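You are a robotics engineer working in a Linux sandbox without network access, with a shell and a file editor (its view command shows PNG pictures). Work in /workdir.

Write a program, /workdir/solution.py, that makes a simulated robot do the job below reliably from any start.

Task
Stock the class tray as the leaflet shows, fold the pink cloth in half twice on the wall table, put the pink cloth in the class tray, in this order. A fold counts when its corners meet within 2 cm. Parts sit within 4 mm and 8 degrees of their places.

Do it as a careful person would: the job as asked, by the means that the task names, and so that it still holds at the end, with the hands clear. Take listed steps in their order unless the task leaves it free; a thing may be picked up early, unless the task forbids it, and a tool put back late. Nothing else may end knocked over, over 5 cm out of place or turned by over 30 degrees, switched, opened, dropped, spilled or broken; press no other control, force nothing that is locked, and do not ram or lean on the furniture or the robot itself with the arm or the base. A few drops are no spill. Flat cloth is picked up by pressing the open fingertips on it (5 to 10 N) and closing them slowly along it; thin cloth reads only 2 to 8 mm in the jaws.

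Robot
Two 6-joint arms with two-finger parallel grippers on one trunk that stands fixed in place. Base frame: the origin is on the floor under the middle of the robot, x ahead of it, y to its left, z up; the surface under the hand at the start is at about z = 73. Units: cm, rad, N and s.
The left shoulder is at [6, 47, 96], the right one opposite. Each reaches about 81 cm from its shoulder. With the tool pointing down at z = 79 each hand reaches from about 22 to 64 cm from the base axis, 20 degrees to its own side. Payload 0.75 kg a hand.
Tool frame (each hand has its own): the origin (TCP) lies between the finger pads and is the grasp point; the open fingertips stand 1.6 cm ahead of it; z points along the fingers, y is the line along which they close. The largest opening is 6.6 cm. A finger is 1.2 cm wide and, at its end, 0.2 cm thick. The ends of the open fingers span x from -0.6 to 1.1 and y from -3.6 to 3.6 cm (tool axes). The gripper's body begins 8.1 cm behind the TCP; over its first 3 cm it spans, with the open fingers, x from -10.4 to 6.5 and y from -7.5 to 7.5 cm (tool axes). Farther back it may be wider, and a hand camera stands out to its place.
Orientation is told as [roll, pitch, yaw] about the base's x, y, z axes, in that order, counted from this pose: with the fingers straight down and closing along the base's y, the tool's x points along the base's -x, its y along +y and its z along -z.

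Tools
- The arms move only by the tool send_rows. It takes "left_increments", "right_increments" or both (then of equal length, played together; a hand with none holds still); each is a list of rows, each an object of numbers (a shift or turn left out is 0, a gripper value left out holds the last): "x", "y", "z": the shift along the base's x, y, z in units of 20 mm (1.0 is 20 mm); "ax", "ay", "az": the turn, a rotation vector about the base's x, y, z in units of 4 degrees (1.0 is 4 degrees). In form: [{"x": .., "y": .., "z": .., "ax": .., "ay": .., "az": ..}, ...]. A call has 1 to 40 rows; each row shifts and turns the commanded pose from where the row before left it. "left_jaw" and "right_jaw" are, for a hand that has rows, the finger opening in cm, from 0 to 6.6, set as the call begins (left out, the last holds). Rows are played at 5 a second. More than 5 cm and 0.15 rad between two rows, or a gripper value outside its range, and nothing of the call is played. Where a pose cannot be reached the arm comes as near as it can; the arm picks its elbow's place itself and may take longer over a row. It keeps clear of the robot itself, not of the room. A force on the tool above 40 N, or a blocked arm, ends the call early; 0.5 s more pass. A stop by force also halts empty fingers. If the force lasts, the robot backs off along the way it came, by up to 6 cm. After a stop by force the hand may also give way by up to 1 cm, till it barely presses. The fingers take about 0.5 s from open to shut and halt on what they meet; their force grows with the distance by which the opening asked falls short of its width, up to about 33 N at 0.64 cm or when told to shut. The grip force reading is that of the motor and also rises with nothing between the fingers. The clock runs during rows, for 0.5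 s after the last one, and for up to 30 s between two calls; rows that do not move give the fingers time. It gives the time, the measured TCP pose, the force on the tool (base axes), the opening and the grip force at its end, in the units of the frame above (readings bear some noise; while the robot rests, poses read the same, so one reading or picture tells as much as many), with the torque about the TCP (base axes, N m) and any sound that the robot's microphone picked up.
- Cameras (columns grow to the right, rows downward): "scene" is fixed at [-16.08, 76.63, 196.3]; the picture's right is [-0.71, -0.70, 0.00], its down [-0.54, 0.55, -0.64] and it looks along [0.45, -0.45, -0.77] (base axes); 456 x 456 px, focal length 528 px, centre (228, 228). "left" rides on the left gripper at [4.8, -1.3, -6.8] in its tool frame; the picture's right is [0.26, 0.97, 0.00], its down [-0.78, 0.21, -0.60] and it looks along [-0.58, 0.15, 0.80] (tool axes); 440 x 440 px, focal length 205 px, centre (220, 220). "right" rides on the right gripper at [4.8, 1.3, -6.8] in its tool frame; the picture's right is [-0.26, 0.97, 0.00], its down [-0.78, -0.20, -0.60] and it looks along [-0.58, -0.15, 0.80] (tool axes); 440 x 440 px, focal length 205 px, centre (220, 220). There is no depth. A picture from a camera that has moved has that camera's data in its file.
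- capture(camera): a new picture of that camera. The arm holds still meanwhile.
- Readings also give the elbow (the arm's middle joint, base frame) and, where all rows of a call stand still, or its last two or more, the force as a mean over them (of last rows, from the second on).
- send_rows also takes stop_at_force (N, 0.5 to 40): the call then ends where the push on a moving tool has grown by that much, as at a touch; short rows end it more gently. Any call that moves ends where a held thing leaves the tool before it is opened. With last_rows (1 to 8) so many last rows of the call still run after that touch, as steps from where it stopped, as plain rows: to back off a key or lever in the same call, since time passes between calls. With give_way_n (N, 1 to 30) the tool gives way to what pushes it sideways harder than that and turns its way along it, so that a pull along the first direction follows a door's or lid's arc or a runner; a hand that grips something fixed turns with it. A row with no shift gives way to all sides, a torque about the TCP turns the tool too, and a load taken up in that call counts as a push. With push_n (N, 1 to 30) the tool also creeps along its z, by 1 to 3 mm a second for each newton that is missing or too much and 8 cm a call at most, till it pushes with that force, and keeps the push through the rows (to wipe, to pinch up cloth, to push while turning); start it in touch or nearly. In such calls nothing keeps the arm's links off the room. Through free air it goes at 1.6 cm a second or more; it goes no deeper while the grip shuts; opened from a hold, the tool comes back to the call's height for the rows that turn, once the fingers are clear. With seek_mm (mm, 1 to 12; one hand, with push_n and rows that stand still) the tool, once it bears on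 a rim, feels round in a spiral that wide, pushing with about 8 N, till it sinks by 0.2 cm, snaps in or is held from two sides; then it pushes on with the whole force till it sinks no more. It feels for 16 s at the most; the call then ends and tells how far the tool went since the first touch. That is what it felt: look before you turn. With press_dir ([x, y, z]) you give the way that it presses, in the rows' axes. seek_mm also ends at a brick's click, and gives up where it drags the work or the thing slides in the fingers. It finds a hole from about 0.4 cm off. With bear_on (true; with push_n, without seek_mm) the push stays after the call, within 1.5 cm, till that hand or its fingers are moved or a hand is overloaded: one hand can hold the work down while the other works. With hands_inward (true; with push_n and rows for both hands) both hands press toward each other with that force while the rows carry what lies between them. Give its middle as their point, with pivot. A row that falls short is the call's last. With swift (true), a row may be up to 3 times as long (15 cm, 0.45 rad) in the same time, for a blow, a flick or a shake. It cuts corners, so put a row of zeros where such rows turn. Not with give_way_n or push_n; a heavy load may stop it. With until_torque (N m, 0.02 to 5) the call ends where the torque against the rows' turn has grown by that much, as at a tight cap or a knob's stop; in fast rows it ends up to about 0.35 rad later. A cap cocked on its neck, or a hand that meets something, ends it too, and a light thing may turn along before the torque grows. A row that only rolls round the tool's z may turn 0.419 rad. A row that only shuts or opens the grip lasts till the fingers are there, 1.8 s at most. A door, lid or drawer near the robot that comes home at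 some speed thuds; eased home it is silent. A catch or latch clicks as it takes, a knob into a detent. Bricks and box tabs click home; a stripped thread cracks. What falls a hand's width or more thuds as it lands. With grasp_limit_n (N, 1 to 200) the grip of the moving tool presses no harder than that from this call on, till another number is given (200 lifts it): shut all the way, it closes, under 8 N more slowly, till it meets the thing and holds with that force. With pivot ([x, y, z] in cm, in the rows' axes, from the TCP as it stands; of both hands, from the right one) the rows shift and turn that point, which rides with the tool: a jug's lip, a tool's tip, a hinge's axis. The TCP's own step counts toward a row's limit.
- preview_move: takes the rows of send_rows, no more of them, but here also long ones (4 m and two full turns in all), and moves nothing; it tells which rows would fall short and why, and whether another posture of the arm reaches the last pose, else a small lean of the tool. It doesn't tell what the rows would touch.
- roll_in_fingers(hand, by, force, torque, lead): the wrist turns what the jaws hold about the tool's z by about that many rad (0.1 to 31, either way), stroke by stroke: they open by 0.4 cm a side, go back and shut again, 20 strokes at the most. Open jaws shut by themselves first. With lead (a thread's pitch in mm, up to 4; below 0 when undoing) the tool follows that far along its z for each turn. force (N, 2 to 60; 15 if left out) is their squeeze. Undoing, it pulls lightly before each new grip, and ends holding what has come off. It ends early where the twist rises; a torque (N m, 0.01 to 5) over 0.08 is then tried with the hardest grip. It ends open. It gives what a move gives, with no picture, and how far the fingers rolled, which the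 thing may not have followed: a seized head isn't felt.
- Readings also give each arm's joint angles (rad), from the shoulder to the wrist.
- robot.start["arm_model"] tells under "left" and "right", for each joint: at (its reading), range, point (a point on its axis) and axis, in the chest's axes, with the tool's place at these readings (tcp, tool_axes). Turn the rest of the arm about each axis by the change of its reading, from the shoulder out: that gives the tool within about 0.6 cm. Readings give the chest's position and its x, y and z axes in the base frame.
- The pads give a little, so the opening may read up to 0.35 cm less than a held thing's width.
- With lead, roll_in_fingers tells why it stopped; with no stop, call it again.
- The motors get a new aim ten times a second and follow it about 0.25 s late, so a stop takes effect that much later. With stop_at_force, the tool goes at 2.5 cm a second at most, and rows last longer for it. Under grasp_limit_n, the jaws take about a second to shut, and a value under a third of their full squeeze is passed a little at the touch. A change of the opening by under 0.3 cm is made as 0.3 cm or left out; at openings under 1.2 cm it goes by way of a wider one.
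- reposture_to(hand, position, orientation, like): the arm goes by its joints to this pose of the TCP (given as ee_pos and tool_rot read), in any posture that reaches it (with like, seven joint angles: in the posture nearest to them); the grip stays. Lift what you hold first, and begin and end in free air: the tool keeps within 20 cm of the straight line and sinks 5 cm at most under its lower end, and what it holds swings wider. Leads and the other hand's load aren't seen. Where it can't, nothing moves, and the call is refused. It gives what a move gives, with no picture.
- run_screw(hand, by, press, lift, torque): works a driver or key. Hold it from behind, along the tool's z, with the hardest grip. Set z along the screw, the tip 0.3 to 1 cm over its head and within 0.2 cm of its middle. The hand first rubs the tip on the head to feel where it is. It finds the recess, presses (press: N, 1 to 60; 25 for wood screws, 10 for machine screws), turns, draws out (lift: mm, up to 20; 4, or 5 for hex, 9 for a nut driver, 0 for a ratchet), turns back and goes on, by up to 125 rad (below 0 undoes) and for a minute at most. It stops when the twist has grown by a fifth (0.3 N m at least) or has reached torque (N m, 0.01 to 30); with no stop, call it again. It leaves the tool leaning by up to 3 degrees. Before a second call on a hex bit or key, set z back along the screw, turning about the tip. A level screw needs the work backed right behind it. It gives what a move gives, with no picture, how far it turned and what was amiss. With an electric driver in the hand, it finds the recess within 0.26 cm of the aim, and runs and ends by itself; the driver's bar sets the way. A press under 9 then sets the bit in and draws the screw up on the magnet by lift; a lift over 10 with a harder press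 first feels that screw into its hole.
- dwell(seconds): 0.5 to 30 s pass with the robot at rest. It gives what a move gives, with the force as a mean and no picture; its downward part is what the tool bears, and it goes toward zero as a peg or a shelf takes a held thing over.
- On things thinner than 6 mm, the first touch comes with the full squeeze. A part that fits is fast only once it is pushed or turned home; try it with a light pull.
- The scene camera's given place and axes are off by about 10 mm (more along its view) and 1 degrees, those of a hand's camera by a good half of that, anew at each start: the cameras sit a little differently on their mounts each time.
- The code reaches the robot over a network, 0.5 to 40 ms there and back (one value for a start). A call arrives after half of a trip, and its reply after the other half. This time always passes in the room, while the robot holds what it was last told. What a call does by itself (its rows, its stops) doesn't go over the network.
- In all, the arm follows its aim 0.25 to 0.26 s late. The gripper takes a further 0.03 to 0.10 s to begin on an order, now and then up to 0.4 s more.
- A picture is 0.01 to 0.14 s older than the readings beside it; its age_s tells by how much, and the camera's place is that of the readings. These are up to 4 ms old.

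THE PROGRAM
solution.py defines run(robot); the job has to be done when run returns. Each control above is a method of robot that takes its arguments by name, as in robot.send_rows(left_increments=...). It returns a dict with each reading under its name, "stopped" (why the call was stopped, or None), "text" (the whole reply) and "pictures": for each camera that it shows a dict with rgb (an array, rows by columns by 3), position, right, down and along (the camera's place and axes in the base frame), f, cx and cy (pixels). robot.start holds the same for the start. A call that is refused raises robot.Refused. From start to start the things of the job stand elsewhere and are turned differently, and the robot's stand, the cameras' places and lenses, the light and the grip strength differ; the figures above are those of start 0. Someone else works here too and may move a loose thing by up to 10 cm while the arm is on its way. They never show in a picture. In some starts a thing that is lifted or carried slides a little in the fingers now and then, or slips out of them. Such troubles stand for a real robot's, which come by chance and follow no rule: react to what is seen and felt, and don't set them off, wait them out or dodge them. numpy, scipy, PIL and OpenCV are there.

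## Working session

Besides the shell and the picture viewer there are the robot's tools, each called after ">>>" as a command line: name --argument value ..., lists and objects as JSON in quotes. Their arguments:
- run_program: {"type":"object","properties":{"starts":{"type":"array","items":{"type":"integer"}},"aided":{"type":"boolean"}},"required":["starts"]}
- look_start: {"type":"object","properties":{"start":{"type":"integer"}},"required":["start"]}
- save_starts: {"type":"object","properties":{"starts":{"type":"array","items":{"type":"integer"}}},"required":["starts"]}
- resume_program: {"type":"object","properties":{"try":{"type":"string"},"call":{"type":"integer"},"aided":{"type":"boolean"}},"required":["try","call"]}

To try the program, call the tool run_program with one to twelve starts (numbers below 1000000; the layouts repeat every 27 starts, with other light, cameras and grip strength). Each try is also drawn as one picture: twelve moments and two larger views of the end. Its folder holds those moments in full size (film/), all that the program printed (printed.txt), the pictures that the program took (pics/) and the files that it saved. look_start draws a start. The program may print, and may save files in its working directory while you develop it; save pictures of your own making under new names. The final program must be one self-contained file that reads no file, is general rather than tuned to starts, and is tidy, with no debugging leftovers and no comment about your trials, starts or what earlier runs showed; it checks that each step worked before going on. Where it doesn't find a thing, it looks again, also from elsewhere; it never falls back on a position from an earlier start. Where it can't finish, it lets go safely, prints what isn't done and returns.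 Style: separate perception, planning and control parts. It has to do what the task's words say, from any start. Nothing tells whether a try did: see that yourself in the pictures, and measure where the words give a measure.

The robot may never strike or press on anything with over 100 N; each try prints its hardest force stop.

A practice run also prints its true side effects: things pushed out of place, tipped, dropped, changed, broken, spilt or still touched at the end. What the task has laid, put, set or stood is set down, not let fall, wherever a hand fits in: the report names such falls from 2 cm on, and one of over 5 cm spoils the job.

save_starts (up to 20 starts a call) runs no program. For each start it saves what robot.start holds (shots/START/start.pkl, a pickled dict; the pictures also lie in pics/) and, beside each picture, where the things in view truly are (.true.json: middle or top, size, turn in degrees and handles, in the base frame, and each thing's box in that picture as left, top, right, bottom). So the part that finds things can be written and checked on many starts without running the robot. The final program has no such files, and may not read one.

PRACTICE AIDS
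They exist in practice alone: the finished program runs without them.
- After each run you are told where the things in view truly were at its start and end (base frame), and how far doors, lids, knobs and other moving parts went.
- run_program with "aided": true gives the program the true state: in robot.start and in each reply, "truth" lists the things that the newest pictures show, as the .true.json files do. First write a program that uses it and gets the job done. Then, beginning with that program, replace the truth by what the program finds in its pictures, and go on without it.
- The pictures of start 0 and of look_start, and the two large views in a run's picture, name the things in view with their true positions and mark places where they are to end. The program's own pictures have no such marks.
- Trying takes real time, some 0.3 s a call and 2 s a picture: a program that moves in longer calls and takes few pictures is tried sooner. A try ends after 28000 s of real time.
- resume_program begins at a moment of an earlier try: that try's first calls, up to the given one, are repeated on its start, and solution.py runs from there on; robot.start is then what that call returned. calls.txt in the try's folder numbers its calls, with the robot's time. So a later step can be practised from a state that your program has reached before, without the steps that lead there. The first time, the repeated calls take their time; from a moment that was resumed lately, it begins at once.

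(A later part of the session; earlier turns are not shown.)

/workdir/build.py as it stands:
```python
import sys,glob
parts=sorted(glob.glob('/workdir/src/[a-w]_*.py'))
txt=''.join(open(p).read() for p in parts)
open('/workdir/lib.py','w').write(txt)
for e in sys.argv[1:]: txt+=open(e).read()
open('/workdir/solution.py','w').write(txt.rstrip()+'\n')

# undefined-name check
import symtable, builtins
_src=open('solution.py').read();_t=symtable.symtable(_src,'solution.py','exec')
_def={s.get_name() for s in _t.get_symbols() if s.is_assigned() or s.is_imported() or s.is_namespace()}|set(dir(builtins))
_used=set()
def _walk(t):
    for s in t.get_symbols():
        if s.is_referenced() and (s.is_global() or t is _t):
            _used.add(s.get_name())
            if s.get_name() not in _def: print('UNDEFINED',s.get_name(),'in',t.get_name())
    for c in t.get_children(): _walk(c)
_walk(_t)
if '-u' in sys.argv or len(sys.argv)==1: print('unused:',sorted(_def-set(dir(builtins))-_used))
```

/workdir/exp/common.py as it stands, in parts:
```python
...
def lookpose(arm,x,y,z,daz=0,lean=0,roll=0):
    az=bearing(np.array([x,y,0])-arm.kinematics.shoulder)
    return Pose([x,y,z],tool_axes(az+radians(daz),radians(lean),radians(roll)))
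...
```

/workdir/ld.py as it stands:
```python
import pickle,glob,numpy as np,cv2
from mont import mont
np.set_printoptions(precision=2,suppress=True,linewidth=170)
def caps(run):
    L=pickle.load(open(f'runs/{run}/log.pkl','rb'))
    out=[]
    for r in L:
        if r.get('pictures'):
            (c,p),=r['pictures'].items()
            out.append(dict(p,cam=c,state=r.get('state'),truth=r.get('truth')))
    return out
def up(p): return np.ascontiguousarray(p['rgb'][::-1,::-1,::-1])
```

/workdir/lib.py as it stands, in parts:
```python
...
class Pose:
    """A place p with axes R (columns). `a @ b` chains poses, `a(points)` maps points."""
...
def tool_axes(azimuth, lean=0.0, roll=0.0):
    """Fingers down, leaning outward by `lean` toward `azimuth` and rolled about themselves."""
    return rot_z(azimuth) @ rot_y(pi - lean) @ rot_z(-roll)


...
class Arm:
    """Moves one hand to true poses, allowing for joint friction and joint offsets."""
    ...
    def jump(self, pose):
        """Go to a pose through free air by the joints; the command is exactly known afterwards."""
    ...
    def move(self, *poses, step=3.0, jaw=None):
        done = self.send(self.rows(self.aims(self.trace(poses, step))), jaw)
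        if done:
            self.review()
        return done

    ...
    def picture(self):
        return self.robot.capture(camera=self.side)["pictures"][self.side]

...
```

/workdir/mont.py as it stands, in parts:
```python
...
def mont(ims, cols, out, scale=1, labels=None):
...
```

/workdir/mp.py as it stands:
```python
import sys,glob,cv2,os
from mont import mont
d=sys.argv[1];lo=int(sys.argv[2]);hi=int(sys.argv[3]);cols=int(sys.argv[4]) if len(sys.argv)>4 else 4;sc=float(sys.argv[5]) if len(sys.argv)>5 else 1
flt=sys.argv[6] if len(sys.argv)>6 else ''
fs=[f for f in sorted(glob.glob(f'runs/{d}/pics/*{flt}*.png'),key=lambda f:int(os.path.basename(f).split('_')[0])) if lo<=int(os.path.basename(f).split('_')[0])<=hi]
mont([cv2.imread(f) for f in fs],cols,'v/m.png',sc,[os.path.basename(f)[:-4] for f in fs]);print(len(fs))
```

View /workdir/v/m.png

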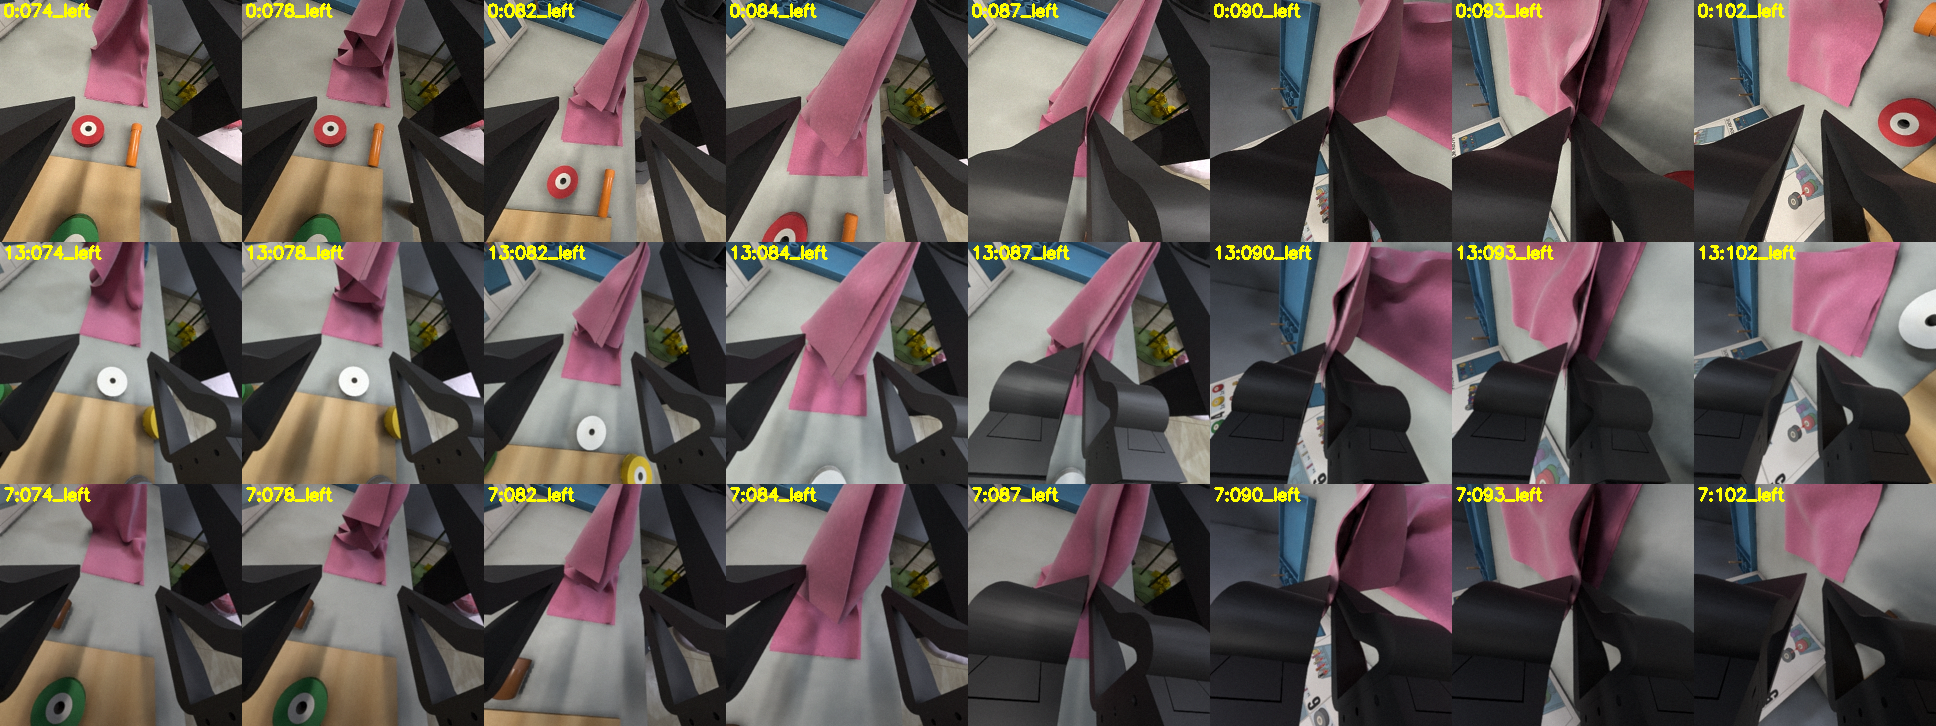

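```bash
cd /workdir; cp exp/p20.py exp/p20_good.py; ls runs/004_start0/pics | grep png | tr '\n' ' '; ls runs/006_start0/pics | grep png | tr '\n' ' '; cat exp/collect.py | cut -c1-220; cat trayfit.py
```

```text
000_left.png 000_right.png 000_scene.png 006_left.png 008_left.png 010_left.png 012_left.png 015_left.png 022_right.png 024_right.png 027_right.png 029_right.png 031_right.png 036_right.png 038_right.png 041_right.png 043_right.png 045_right.png 047_right.png 050_right.png 052_right.png 054_right.png 056_right.png 059_right.png 061_right.png 063_right.png 065_right.png 068_right.png 070_right.png 072_right.png 074_right.png 077_right.png 079_right.png 081_right.png 083_right.png 087_left.png 089_left.png 091_left.png 094_left.png 096_left.png 098_left.png 101_left.png 103_left.png 105_left.png 108_left.png 110_left.png 112_left.png 114_left.png 117_left.png 119_left.png 121_left.png 000_left.png 000_right.png 000_scene.png 003_scene.png 005_left.png 007_left.png 010_left.png 012_left.png 014_left.png 017_left.png 019_left.png 023_right.png 025_right.png 028_right.png 030_right.png 032_right.png 035_right.png 037_right.png 041_left.png 043_left.png 045_left.png 048_left.png 050_left.png 052_left.png 055_left.png 057_right.png 059_right.png 061_right.png import pickle
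LOG=[];MOV=[]
def cap(robot,arm,tag):
    r=robot.capture(camera=arm.side if arm else 'scene'); (c,p),=r['pictures'].items()
    LOG.append(dict(p,cam=c,tag=tag,truth=r.get('truth'),state={k:v for k,v in arm.reply.items() if k not in('pictures','truth','text')} if arm else None))
def mv(arm,pose,**k):
    q0=arm.q; arm.move(pose,**k); MOV.append(dict(side=arm.side,q0=q0,q=arm.q,aim=arm.aim,way=arm.way,des=arm.angles(pose),err=arm.pose.p-pose.p,stop=arm.reply['stopped'],t=arm.reply['t']))
    if arm.reply['stopped']: print(arm.side,pose.p,arm.reply['stopped'][:150])
def look(arm,x,y,z,daz,lean,roll):
    az=bearing(np.array([x,y,0])-arm.kinematics.shoulder)
    return Pose([x,y,z],tool_axes(az+radians(daz),radians(lean),radians(roll)))
def run(robot):
    L,R=Arm(robot,'left'),Arm(robot,'right')
    for a in(L,R):
        a.jump(Pose([32,-45*a.kinematics.sign,100],tool_axes(0))); MOV.append(dict(side=a.side,q=a.q,aim=a.aim,way=a.way,jump=1,t=a.reply['t']))
    cap(robot,None,'scene')
    for a in(L,R):
        s=a.kinematics.sign
        for x,y,z,daz,lean,roll in [(32,-14,100,0,0,-20),(36,-4,102,0,10,-55),(42,2,100,0,25,-20),(45,0,96,-35,25,35),(40,-8,90,30,10,-70),(38,-12,90,0,-10,20),(28,-20,88,0,25,0)]:
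            mv(a,look(a,x,y*s,z,daz*s,lean,roll*s)); cap(robot,a,'cloth')
        mv(a,Pose([32,-45*s,100],tool_axes(0)))
    for x,y,z,daz,lean,roll in [(34,50,94,0,0,0),(46,52,94,0,0,0),(58,54,95,0,12,0),(58,38,95,0,15,10),(46,34,94,0,0,15),(34,30,94,0,0,25),(36,42,101,0,15,0)]:
        mv(L,look(L,x,y,z,daz,lean,roll)); cap(robot,L,'parts')
    for x,y,z,daz,lean,roll in [(36,-32,100,0,0,-20),(50,-30,100,0,0,-20),(56,-30,90,0,20,-10)]:
        mv(R,look(R,x,y,z,daz,lean,roll)); cap(robot,R,'tray')
    pickle.dump(dict(caps=LOG,moves=MOV,start={k:v for k,v in robot.start.items()}),open('log.pkl','wb'))
from ld import *
from scipy.spatial.transform import Rotation as Rot
from scipy.ndimage import map_coordinates
from scipy.optimize import least_squares
G0=dict(hw=2.3,hd=2.3,d0=5.5,d1=6.0,pu=13.5,pv=8.2,pv2=-8.2,pr=0.45,ph=6.7,ru=13.5,rv=2.1,rv2=-2.1,ro=1.85,ri=1.45,rh=1.8,su=8.5,s1=6.9,s2=2.3,s3=-2.3,s4=-6.9,so=1.35,si=0.95,sh=2.8)
def height(g,u,v):
    h=np.where((abs(u)<17.5)&(abs(v)<11.5),0.5,0.)
    h=np.where((h>0)&((abs(u)>17)|(abs(v)>11)),g['hw'],h)
    h=np.where((h>0)&(u>g['d0'])&(u<g['d1']),g['hd'],h)
    for k in('rv','rv2'):
        r=np.hypot(u-g['ru'],v-g[k]); h=np.where((r<g['ro'])&(r>g['ri']),g['rh'],h)
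    for k in('s1','s2','s3','s4'):
        r=np.hypot(u-g['su'],v-g[k]); h=np.where((r<g['so'])&(r>g['si']),g['sh'],h)
    for k in('pv','pv2'):
        r=np.hypot(u-g['pu'],v-g[k]); h=np.where(r<g['pr'],g['ph'],h)
    return h
def edges(g,c):
    "P,T,S(high side),N(face normal),chan"
    out=[]
    def add(P,T,S,N,ch,mode):
        n=len(P); b=lambda a:np.broadcast_to(np.array(a,float),(n,3))
        out.append((P,b(T),b(S),b(N),np.full(n,ch),np.full(n,mode)))
    def wall(a,b,N,top,bot,outer,n):
        a=np.array(a,float);b=np.array(b,float);t=(np.arange(n)+.5)/n
        xy=a+(b-a)*t[:,None]; T=np.r_[(b-a)/np.linalg.norm(b-a),0]; N=np.array([*N,0.])
        add(np.c_[xy,np.full(n,top)],T,-N,N,0,1)
        if outer:
            add(np.c_[xy,np.full(n,top)],T,-N,N,1,-1); add(np.c_[xy,np.full(n,bot)],T,-N*0+[0,0,1],N,1,1)
        else: add(np.c_[xy,np.full(n,bot)],T,N,N,0,1)
    for s in(1,-1):
        wall((-17.5,11.5*s),(17.5,11.5*s),(0,s),g['hw'],0,1,36); wall((17.5*s,-11.5),(17.5*s,11.5),(s,0),g['hw'],0,1,24)
        wall((-17,11*s),(17,11*s),(0,-s),g['hw'],.5,0,36); wall((17*s,-11),(17*s,11),(-s,0),g['hw'],.5,0,24)
    wall((g['d0'],-11),(g['d0'],11),(-1,0),g['hd'],.5,0,24); wall((g['d1'],-11),(g['d1'],11),(1,0),g['hd'],.5,0,24)
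    a=np.arange(24)*np.pi/12; E=np.c_[np.cos(a),np.sin(a),0*a]; T=np.c_[-np.sin(a),np.cos(a),0*a]
    for u,v,ro,ri,h in[(g['ru'],g[k],g['ro'],g['ri'],g['rh']) for k in('rv','rv2')]+[(g['su'],g[k],g['so'],g['si'],g['sh']) for k in('s1','s2','s3','s4')]:
        add([u,v,h]+ro*E,T,-E,E,0,1); add([u,v,h]+ri*E,T,E,-E,0,1)
        if ro>1.6: add([u,v,.5]+ro*E,T,E,E,0,1); add([u,v,.5]+ri*E,T,-E,-E,0,1)
    for k in('pv','pv2'):
        o=np.array([g['pu'],g[k],0]); d=(c-o)*[1,1,0]; D=np.linalg.norm(d); d/=D; s=np.array([-d[1],d[0],0]); z=np.linspace(1,6.3,12)[:,None]*[0,0,1]
        for q in(1,-1):
            e=d*g['pr']/D+q*s*np.sqrt(1-(g['pr']/D)**2)
            add(o+g['pr']*e+z,[0,0,1],-e,d,2,0)
        for q in(-.3,0,.3):
            e=-d*np.cos(q)+s*np.sin(q); add((o+g['pr']*e*0.9+[0,0,g['ph']])[None],np.cross([0,0,1],e),-e,d,2,0)
            add((o-g['pr']*e+[0,0,.5])[None],np.cross([0,0,1],e),e,d,2,0)
    return [np.concatenate(x) for x in zip(*out)]
def visible(g,P,N,mode,c):
    d=c-P; L=np.linalg.norm(d,axis=1); d/=L[:,None]
    f=(d*N).sum(1); ok=np.where(mode==1,f>0.12,np.where(mode==-1,f<-0.02,True))
    s=np.arange(0.25,12,0.15)
    Q=P[:,None]+d[:,None]*s[None,:,None]
    return ok&~(height(g,Q[...,0],Q[...,1])>Q[...,2]+0.02).any(1)
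def chans(rgb):
    f=cv2.GaussianBlur(rgb.astype(np.float32),(0,0),0.7)
    lum=f.mean(2); b=(f[...,2]-f[...,0])
    nb=b/(cv2.GaussianBlur(lum,(0,0),3)+20)
    return np.stack([lum/(cv2.GaussianBlur(lum,(0,0),3)+10),nb,-nb]),lum,b/(lum+10)
def proj(P,R,c,f=205.2):
    q=(P-c)@R; return q[:,:2]/np.maximum(q[:,2:],1e-3)*f+219.5,q[:,2]
def measure(g,ch,bad,R,c,rng):
    P,T,S,N,k,mode=edges(g,c); uv,z=proj(P,R,c)
    ok=visible(g,P,N,mode,c)&(z>2)&(uv>3).all(1)&(uv<436).all(1)
    ok[ok]&=~bad[uv[ok,1].astype(int),uv[ok,0].astype(int)]
    i=np.flatnonzero(ok); uv=uv[i]
    t=proj(P[i]+.01*T[i],R,c)[0]-uv; t/=np.linalg.norm(t,axis=1)[:,None]; n=np.c_[-t[:,1],t[:,0]]
    n*=np.sign(((proj(P[i]+.01*S[i],R,c)[0]-uv)*n).sum(1))[:,None]
    s=np.arange(-rng-1,rng+1.01,.5); prof=0
    for o in(-1,0,1):
        X=uv[:,None]+n[:,None]*s[None,:,None]+o*t[:,None]
        prof=prof+map_coordinates(ch,[np.repeat(k[i][:,None],len(s),1),X[...,1],X[...,0]],order=1,mode='nearest')/3
    gr=prof[:,2:]-prof[:,:-2]; s=s[1:-1]
    j=np.argmax((gr*np.exp(-.5*(s/rng)**2))[:,1:-1],1)+1; r=np.arange(len(j)); a,b,cc=gr[r,j-1],gr[r,j],gr[r,j+1]
    off=s[j]+.5*np.clip(.5*(a-cc)/np.minimum(a-2*b+cc,-1e-6),-1,1)
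    w=np.clip((b-.02)/.08,0,1)
    return i,uv+n*off[:,None],n,w
def fit(g,pic,R,c,ranges=(25,18,12,8,6,4,3,2,2)):
    ch,lum,b=chans(pic['rgb'])
    bad=cv2.dilate(cv2.morphologyEx(((lum<45)&(b<.3)).astype(np.uint8),cv2.MORPH_OPEN,np.ones((7,7))),np.ones((9,9)))>0
    R0,c0=R,c
    for rng in ranges:
        i,m,n,w=measure(g,ch,bad,R,c,rng); E=edges(g,c); P=E[0][i]
        if rng>7: w=w*(E[4][i]>0)+.1*w
        def res(x):
            Rx=Rot.from_rotvec(x[:3]).as_matrix()@R
            return np.r_[((proj(P,Rx,c+x[3:])[0]-m)*n).sum(1)*w,Rot.from_matrix(Rx@R0.T).as_rotvec()*5,(c+x[3:]-c0)*.3]
        s=least_squares(res,np.zeros(6),loss='cauchy',f_scale=max(.4,rng/4),x_scale=[.01]*3+[.2]*3)
        R=Rot.from_rotvec(s.x[:3]).as_matrix()@R;c=c+s.x[3:]
    r=res(s.x)[:-6]
    return R,c,(i,m,n,w),(np.mean((abs(r)<.7)&(w>.3)),len(i))
def draw(g,pic,R,c):
    im=cv2.resize(pic['rgb'][...,::-1],None,fx=2,fy=2,interpolation=cv2.INTER_CUBIC)
    P,T,S,N,k,mode=edges(g,c); uv,z=proj(P,R,c); ok=visible(g,P,N,mode,c)&(z>2)
    for u in uv[ok]:
        if abs(u).max()<1000: cv2.circle(im,tuple(np.round((u*2+.5)*4).astype(int).tolist()),5,(0,0,255),-1,cv2.LINE_AA,2)
    return im[::-1,::-1]
def trayT(truth):
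    t=[t for t in truth if t['name']=='class tray' and 'centre' in t][0]
    return Rot.from_euler('z',t['yaw']+90,degrees=True).as_matrix(),np.array([*t['centre'][:2],73.])
def nominal(p,Rt,ct): return Rt.T@np.c_[p['right'],p['down'],p['along']],Rt.T@(p['position']-ct)
if __name__=='__main__':
    C=caps('004_start0')[10:32]; Rt,ct=trayT(C[0]['truth']); ims=[]
    for p in C:
        R,c=nominal(p,Rt,ct); R1,c1,M,q=fit(G0,p,R,c)
        print(np.degrees(Rot.from_matrix(R1@R.T).as_rotvec()),c1-c,q); ims.append(draw(G0,p,R1,c1))
    mont(ims[:4],2,'v/b.png')
```

```bash
cd /workdir; python mp.py 006_start1 41 61 4 1; cat mont.py; ls runs/006_start1
```

```text
9
import sys, cv2, numpy as np
def mont(ims, cols, out, scale=1, labels=None):
    ims=[cv2.resize(i,None,fx=scale,fy=scale,interpolation=cv2.INTER_CUBIC) if scale!=1 else i.copy() for i in ims]
    h=max(i.shape[0] for i in ims); w=max(i.shape[1] for i in ims)
    rows=(len(ims)+cols-1)//cols
    M=np.zeros((rows*h,cols*w,3),np.uint8)
    for k,i in enumerate(ims):
        if labels: cv2.putText(i,str(labels[k]),(3,16),0,0.55,(0,255,255),2)
        M[(k//cols)*h:(k//cols)*h+i.shape[0],(k%cols)*w:(k%cols)*w+i.shape[1]]=i
    cv2.imwrite(out,M)
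calls.txt
film
film.png
log.pkl
pics
printed.txt
solution.py
```

View /workdir/v/m.png

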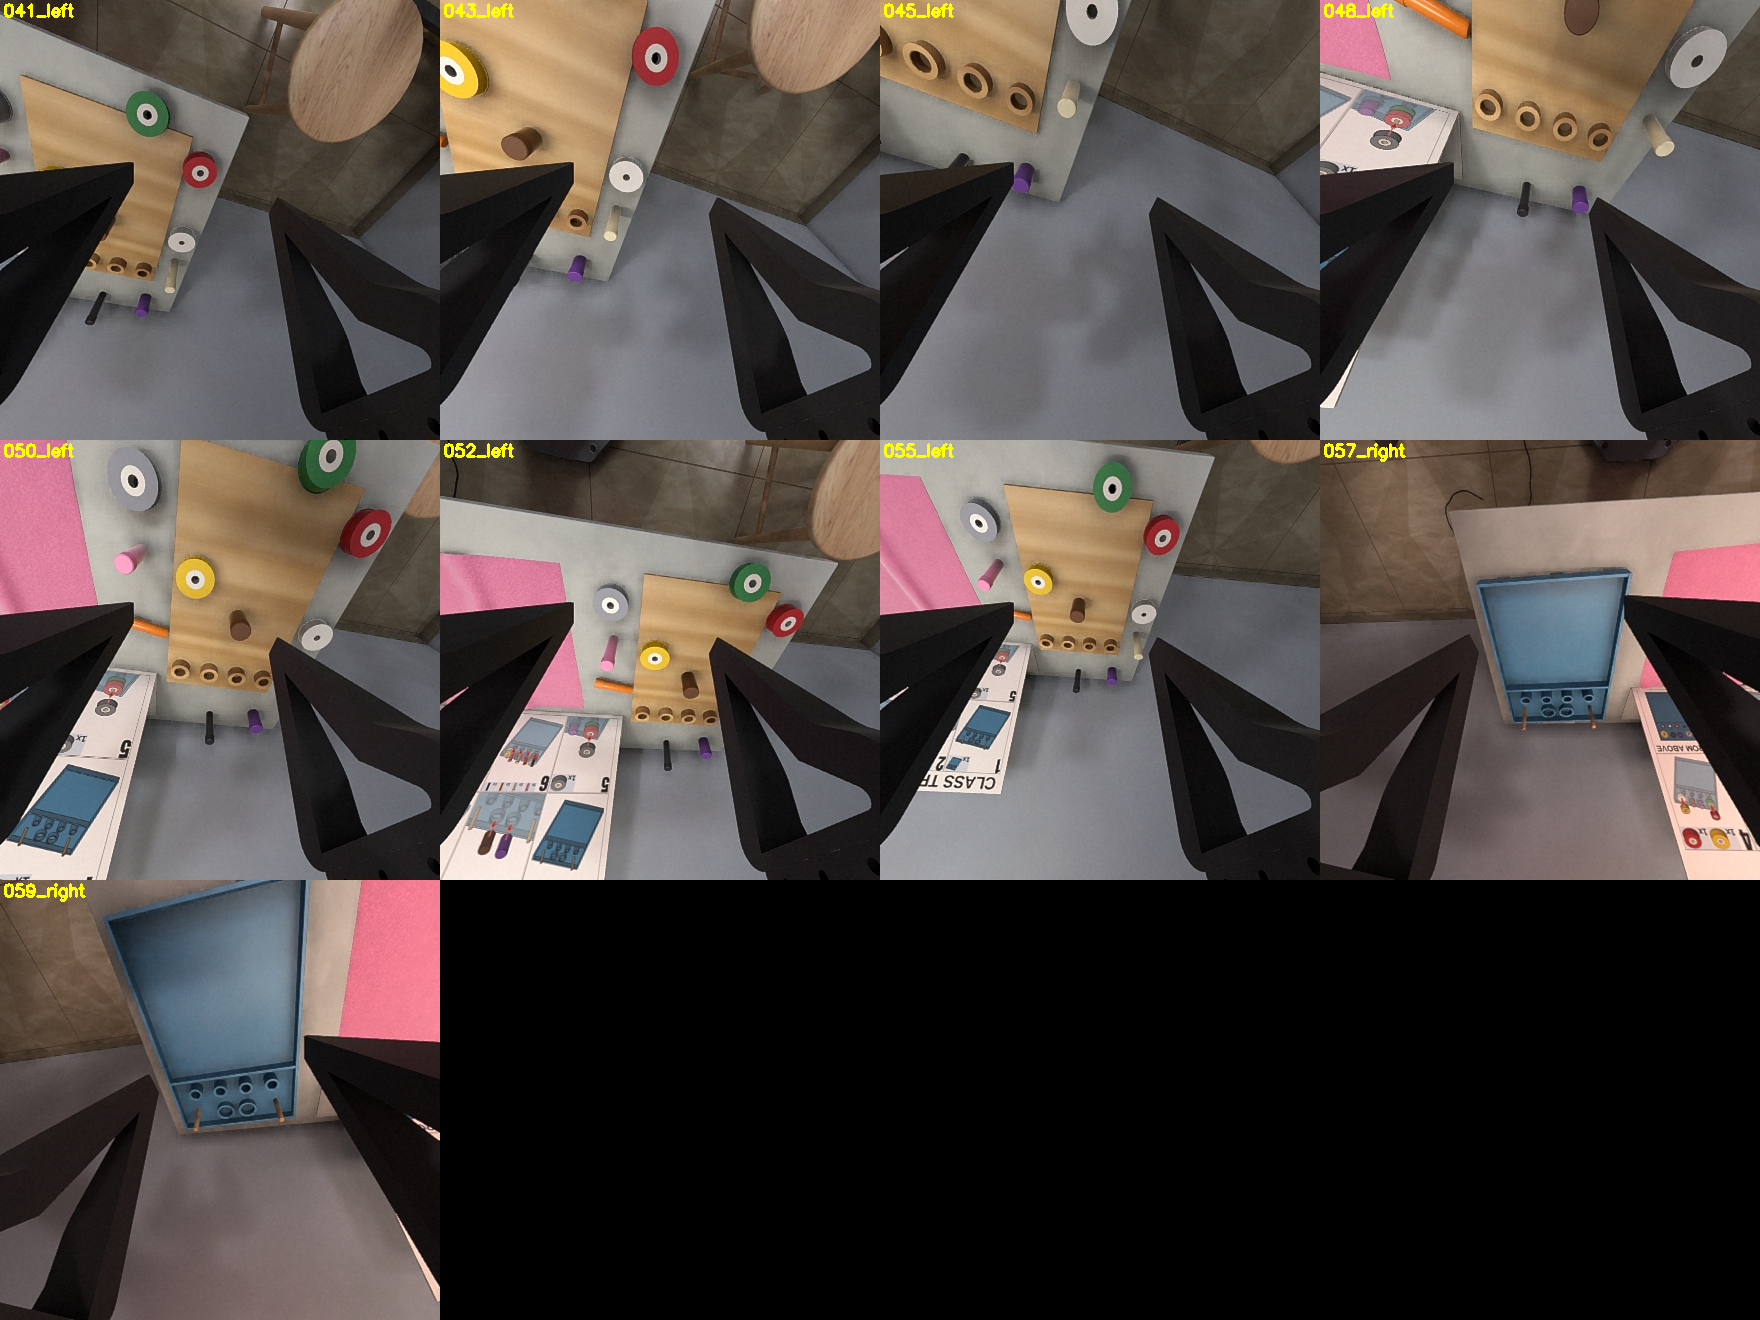

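```bash
cd /workdir; ls runs/044_start0/film; python - <<'E'
import cv2,glob
from mont import mont
ims=[cv2.imread(f) for f in sorted(glob.glob('runs/044_start0/film/*'))]
print([i.shape for i in ims])
a=[cv2.imread('runs/042_start7/pics/082_left.png')[80:300,110:330],cv2.imread('runs/042_start13/pics/081_left.png')[80:300,110:330]]
a=[cv2.resize(i,None,fx=3,fy=3,interpolation=cv2.INTER_CUBIC) for i in a]
mont([ims[7],ims[8]]+a,2,'v/m.png')
E
```

```text
00_0s.png
01_12s.png
02_25s.png
03_43s.png
04_54s.png
05_69s.png
06_82s.png
07_94s.png
08_97s.png
09_106s.png
10_114s.png
11_118s.png
[(400, 640, 3), (400, 640, 3), (400, 640, 3), (400, 640, 3), (400, 640, 3), (400, 640, 3), (400, 640, 3), (400, 640, 3), (400, 640, 3), (400, 640, 3), (400, 640, 3), (400, 640, 3)]
```

View /workdir/v/m.png

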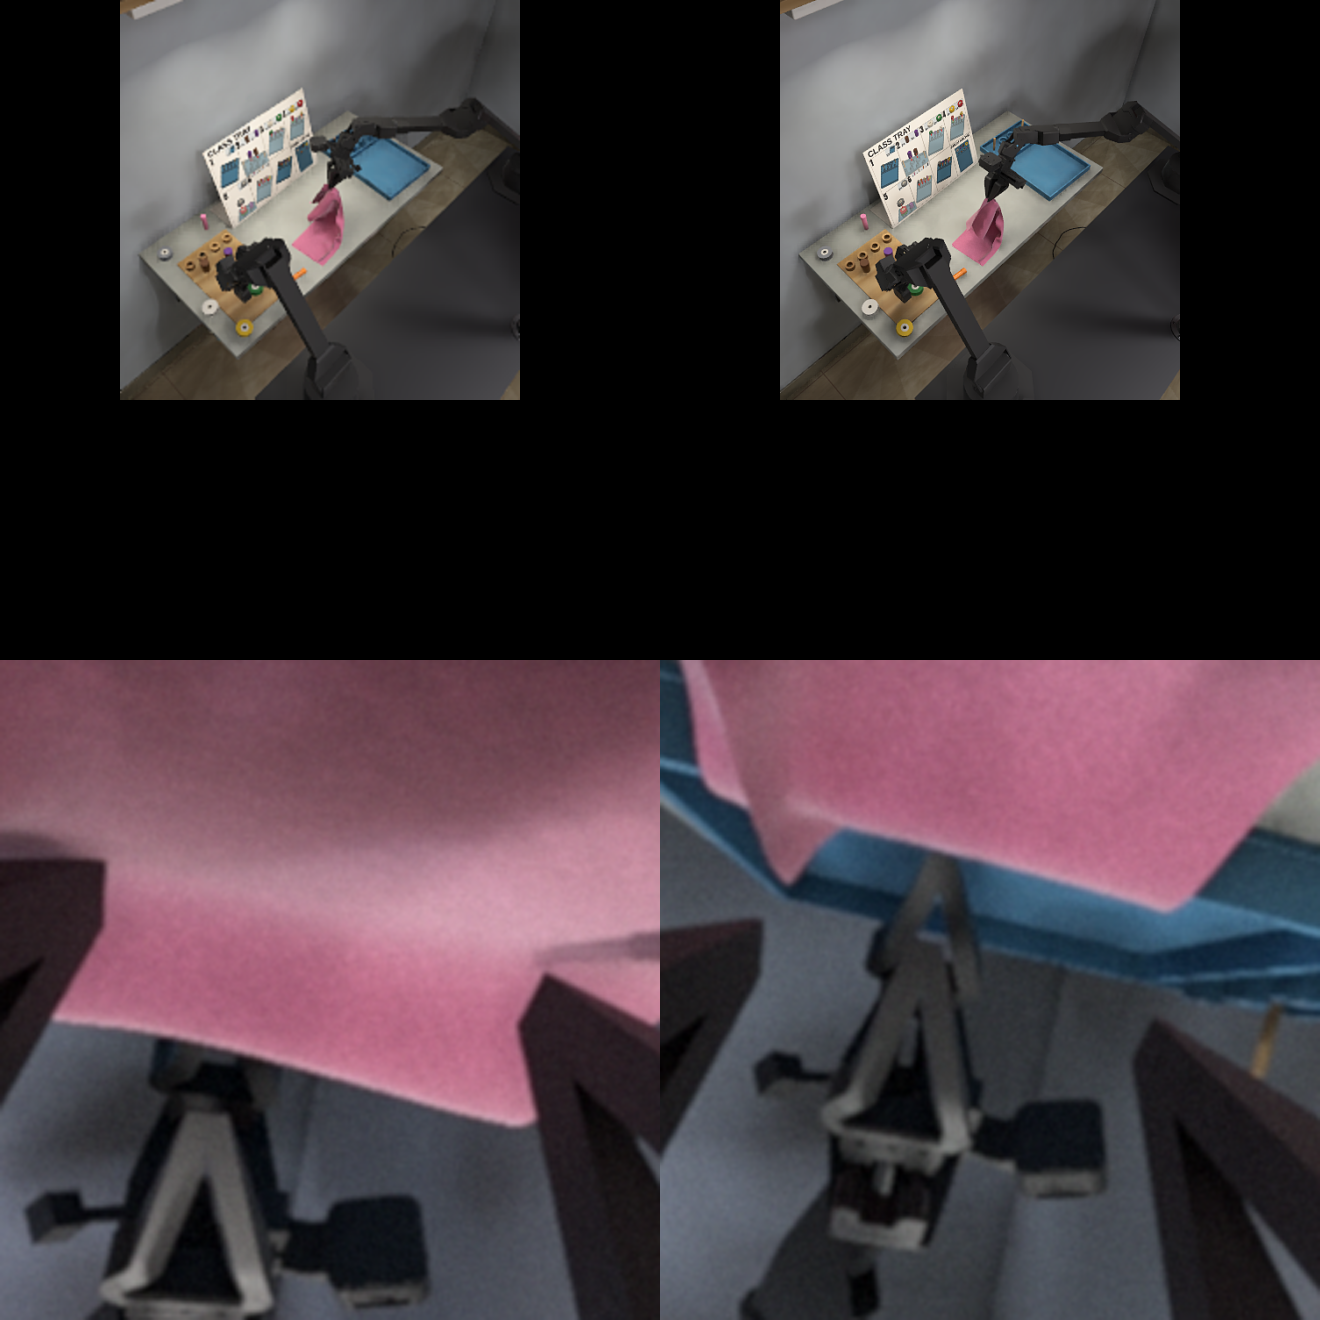

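```bash
cd /workdir; python mp.py 004_start0 87 121 4 1 left
```

```text
16
```

View /workdir/v/m.png

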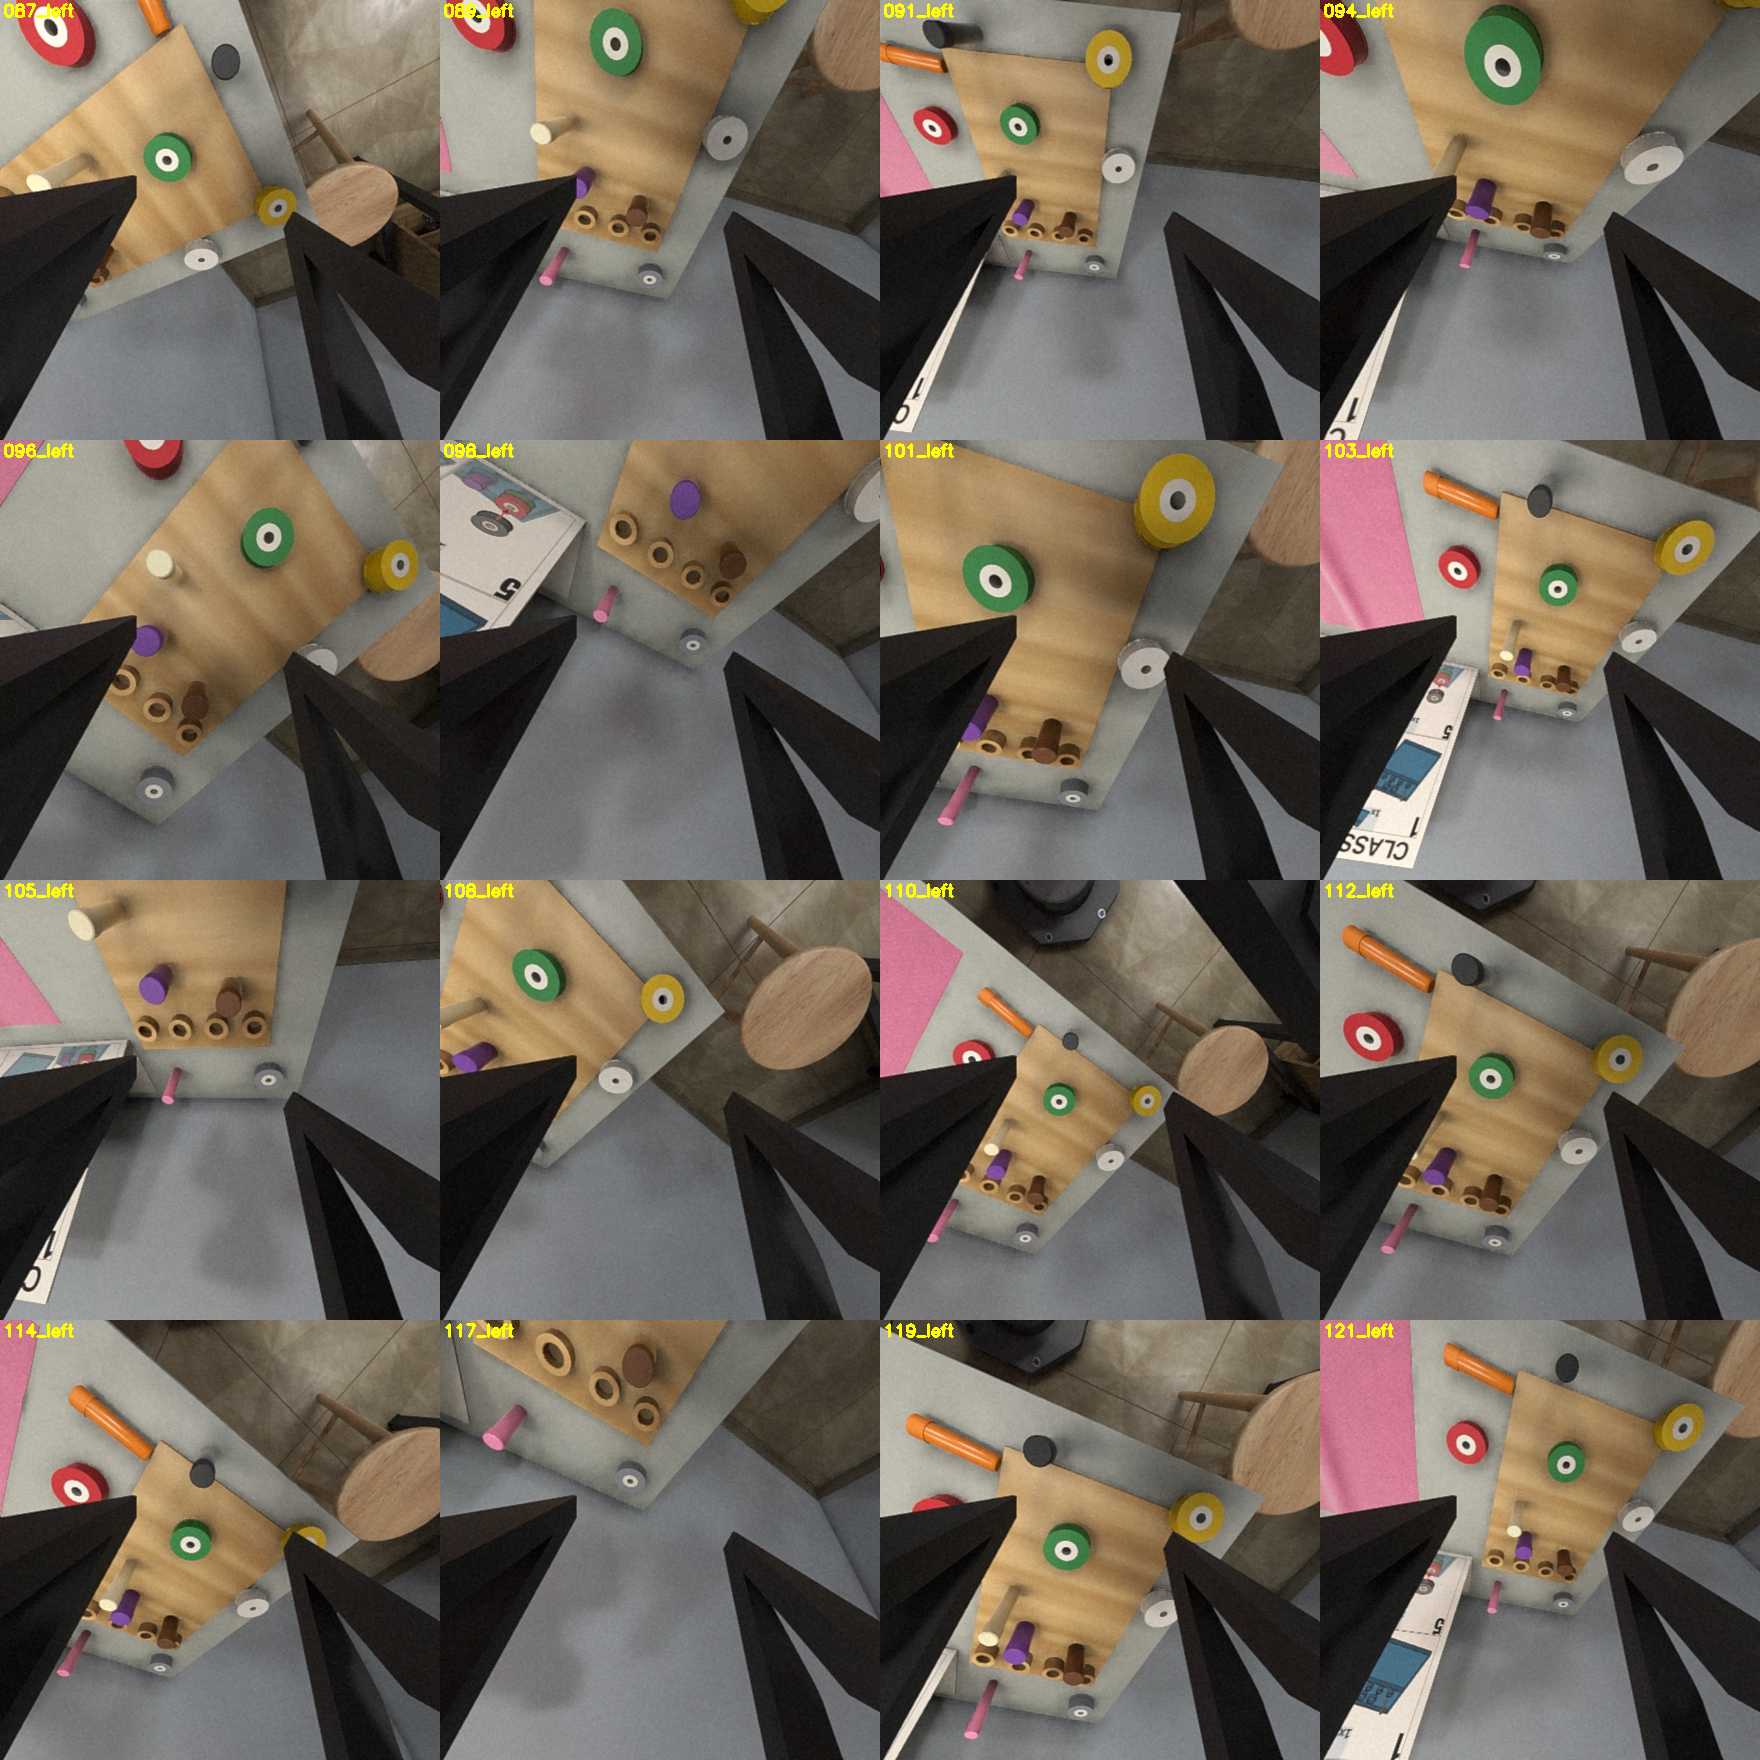

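```bash
cd /workdir; cat > exp/collect2.py <<'E'
def go(robot):
    L,R=Arm(robot,'left'),Arm(robot,'right');D=[]
    def cap(a,tag):
        p=a.picture();D.append(dict(pic=p,q=a.q,read=a.read.p,readR=a.read.R,width=a.width,tag=tag,side=a.side,truth=robot.truth))
    for a in(L,R): a.jump(Pose([32,-45*a.kinematics.sign,100],tool_axes(0)))
    for x,y,z,daz,lean,roll in [(36,-32,100,0,0,-15),(48,-32,98,0,-10,-25)]:
        R.move(lookpose(R,x,y,z,daz,lean,roll),step=4);cap(R,'tray')
    a=L;s=-1
    for x,y,z,daz,lean,roll in [(32,-14,100,0,0,-20),(36,-4,102,0,10,-55),(42,2,100,0,25,-20),(45,0,96,-35,25,35),(40,-8,90,30,10,-70),(38,-12,90,0,-10,20),(28,-20,88,0,25,0)]:
        a.move(lookpose(a,x,y*s,z,daz*s,lean,roll*s),step=4);cap(a,'cloth')
    for x,y,z,lean in [(44,24,94,-20),(44,39,94,-20),(44,54,94,-20),(54,54,94,-5),(54,39,94,-5),(54,24,94,-5),(58,24,92,20),(58,39,92,20),(58,54,92,20)]:
        a.move(Pose([x,y,z],tool_axes(radians(-15),radians(lean))),step=4);cap(a,'parts')
    pickle.dump(D,open('log.pkl','wb'))
E
python build.py exp/common.py exp/cl.py exp/cl2.py exp/p8.py exp/collect2.py
```

```text
UNDEFINED SRC in resumed
```

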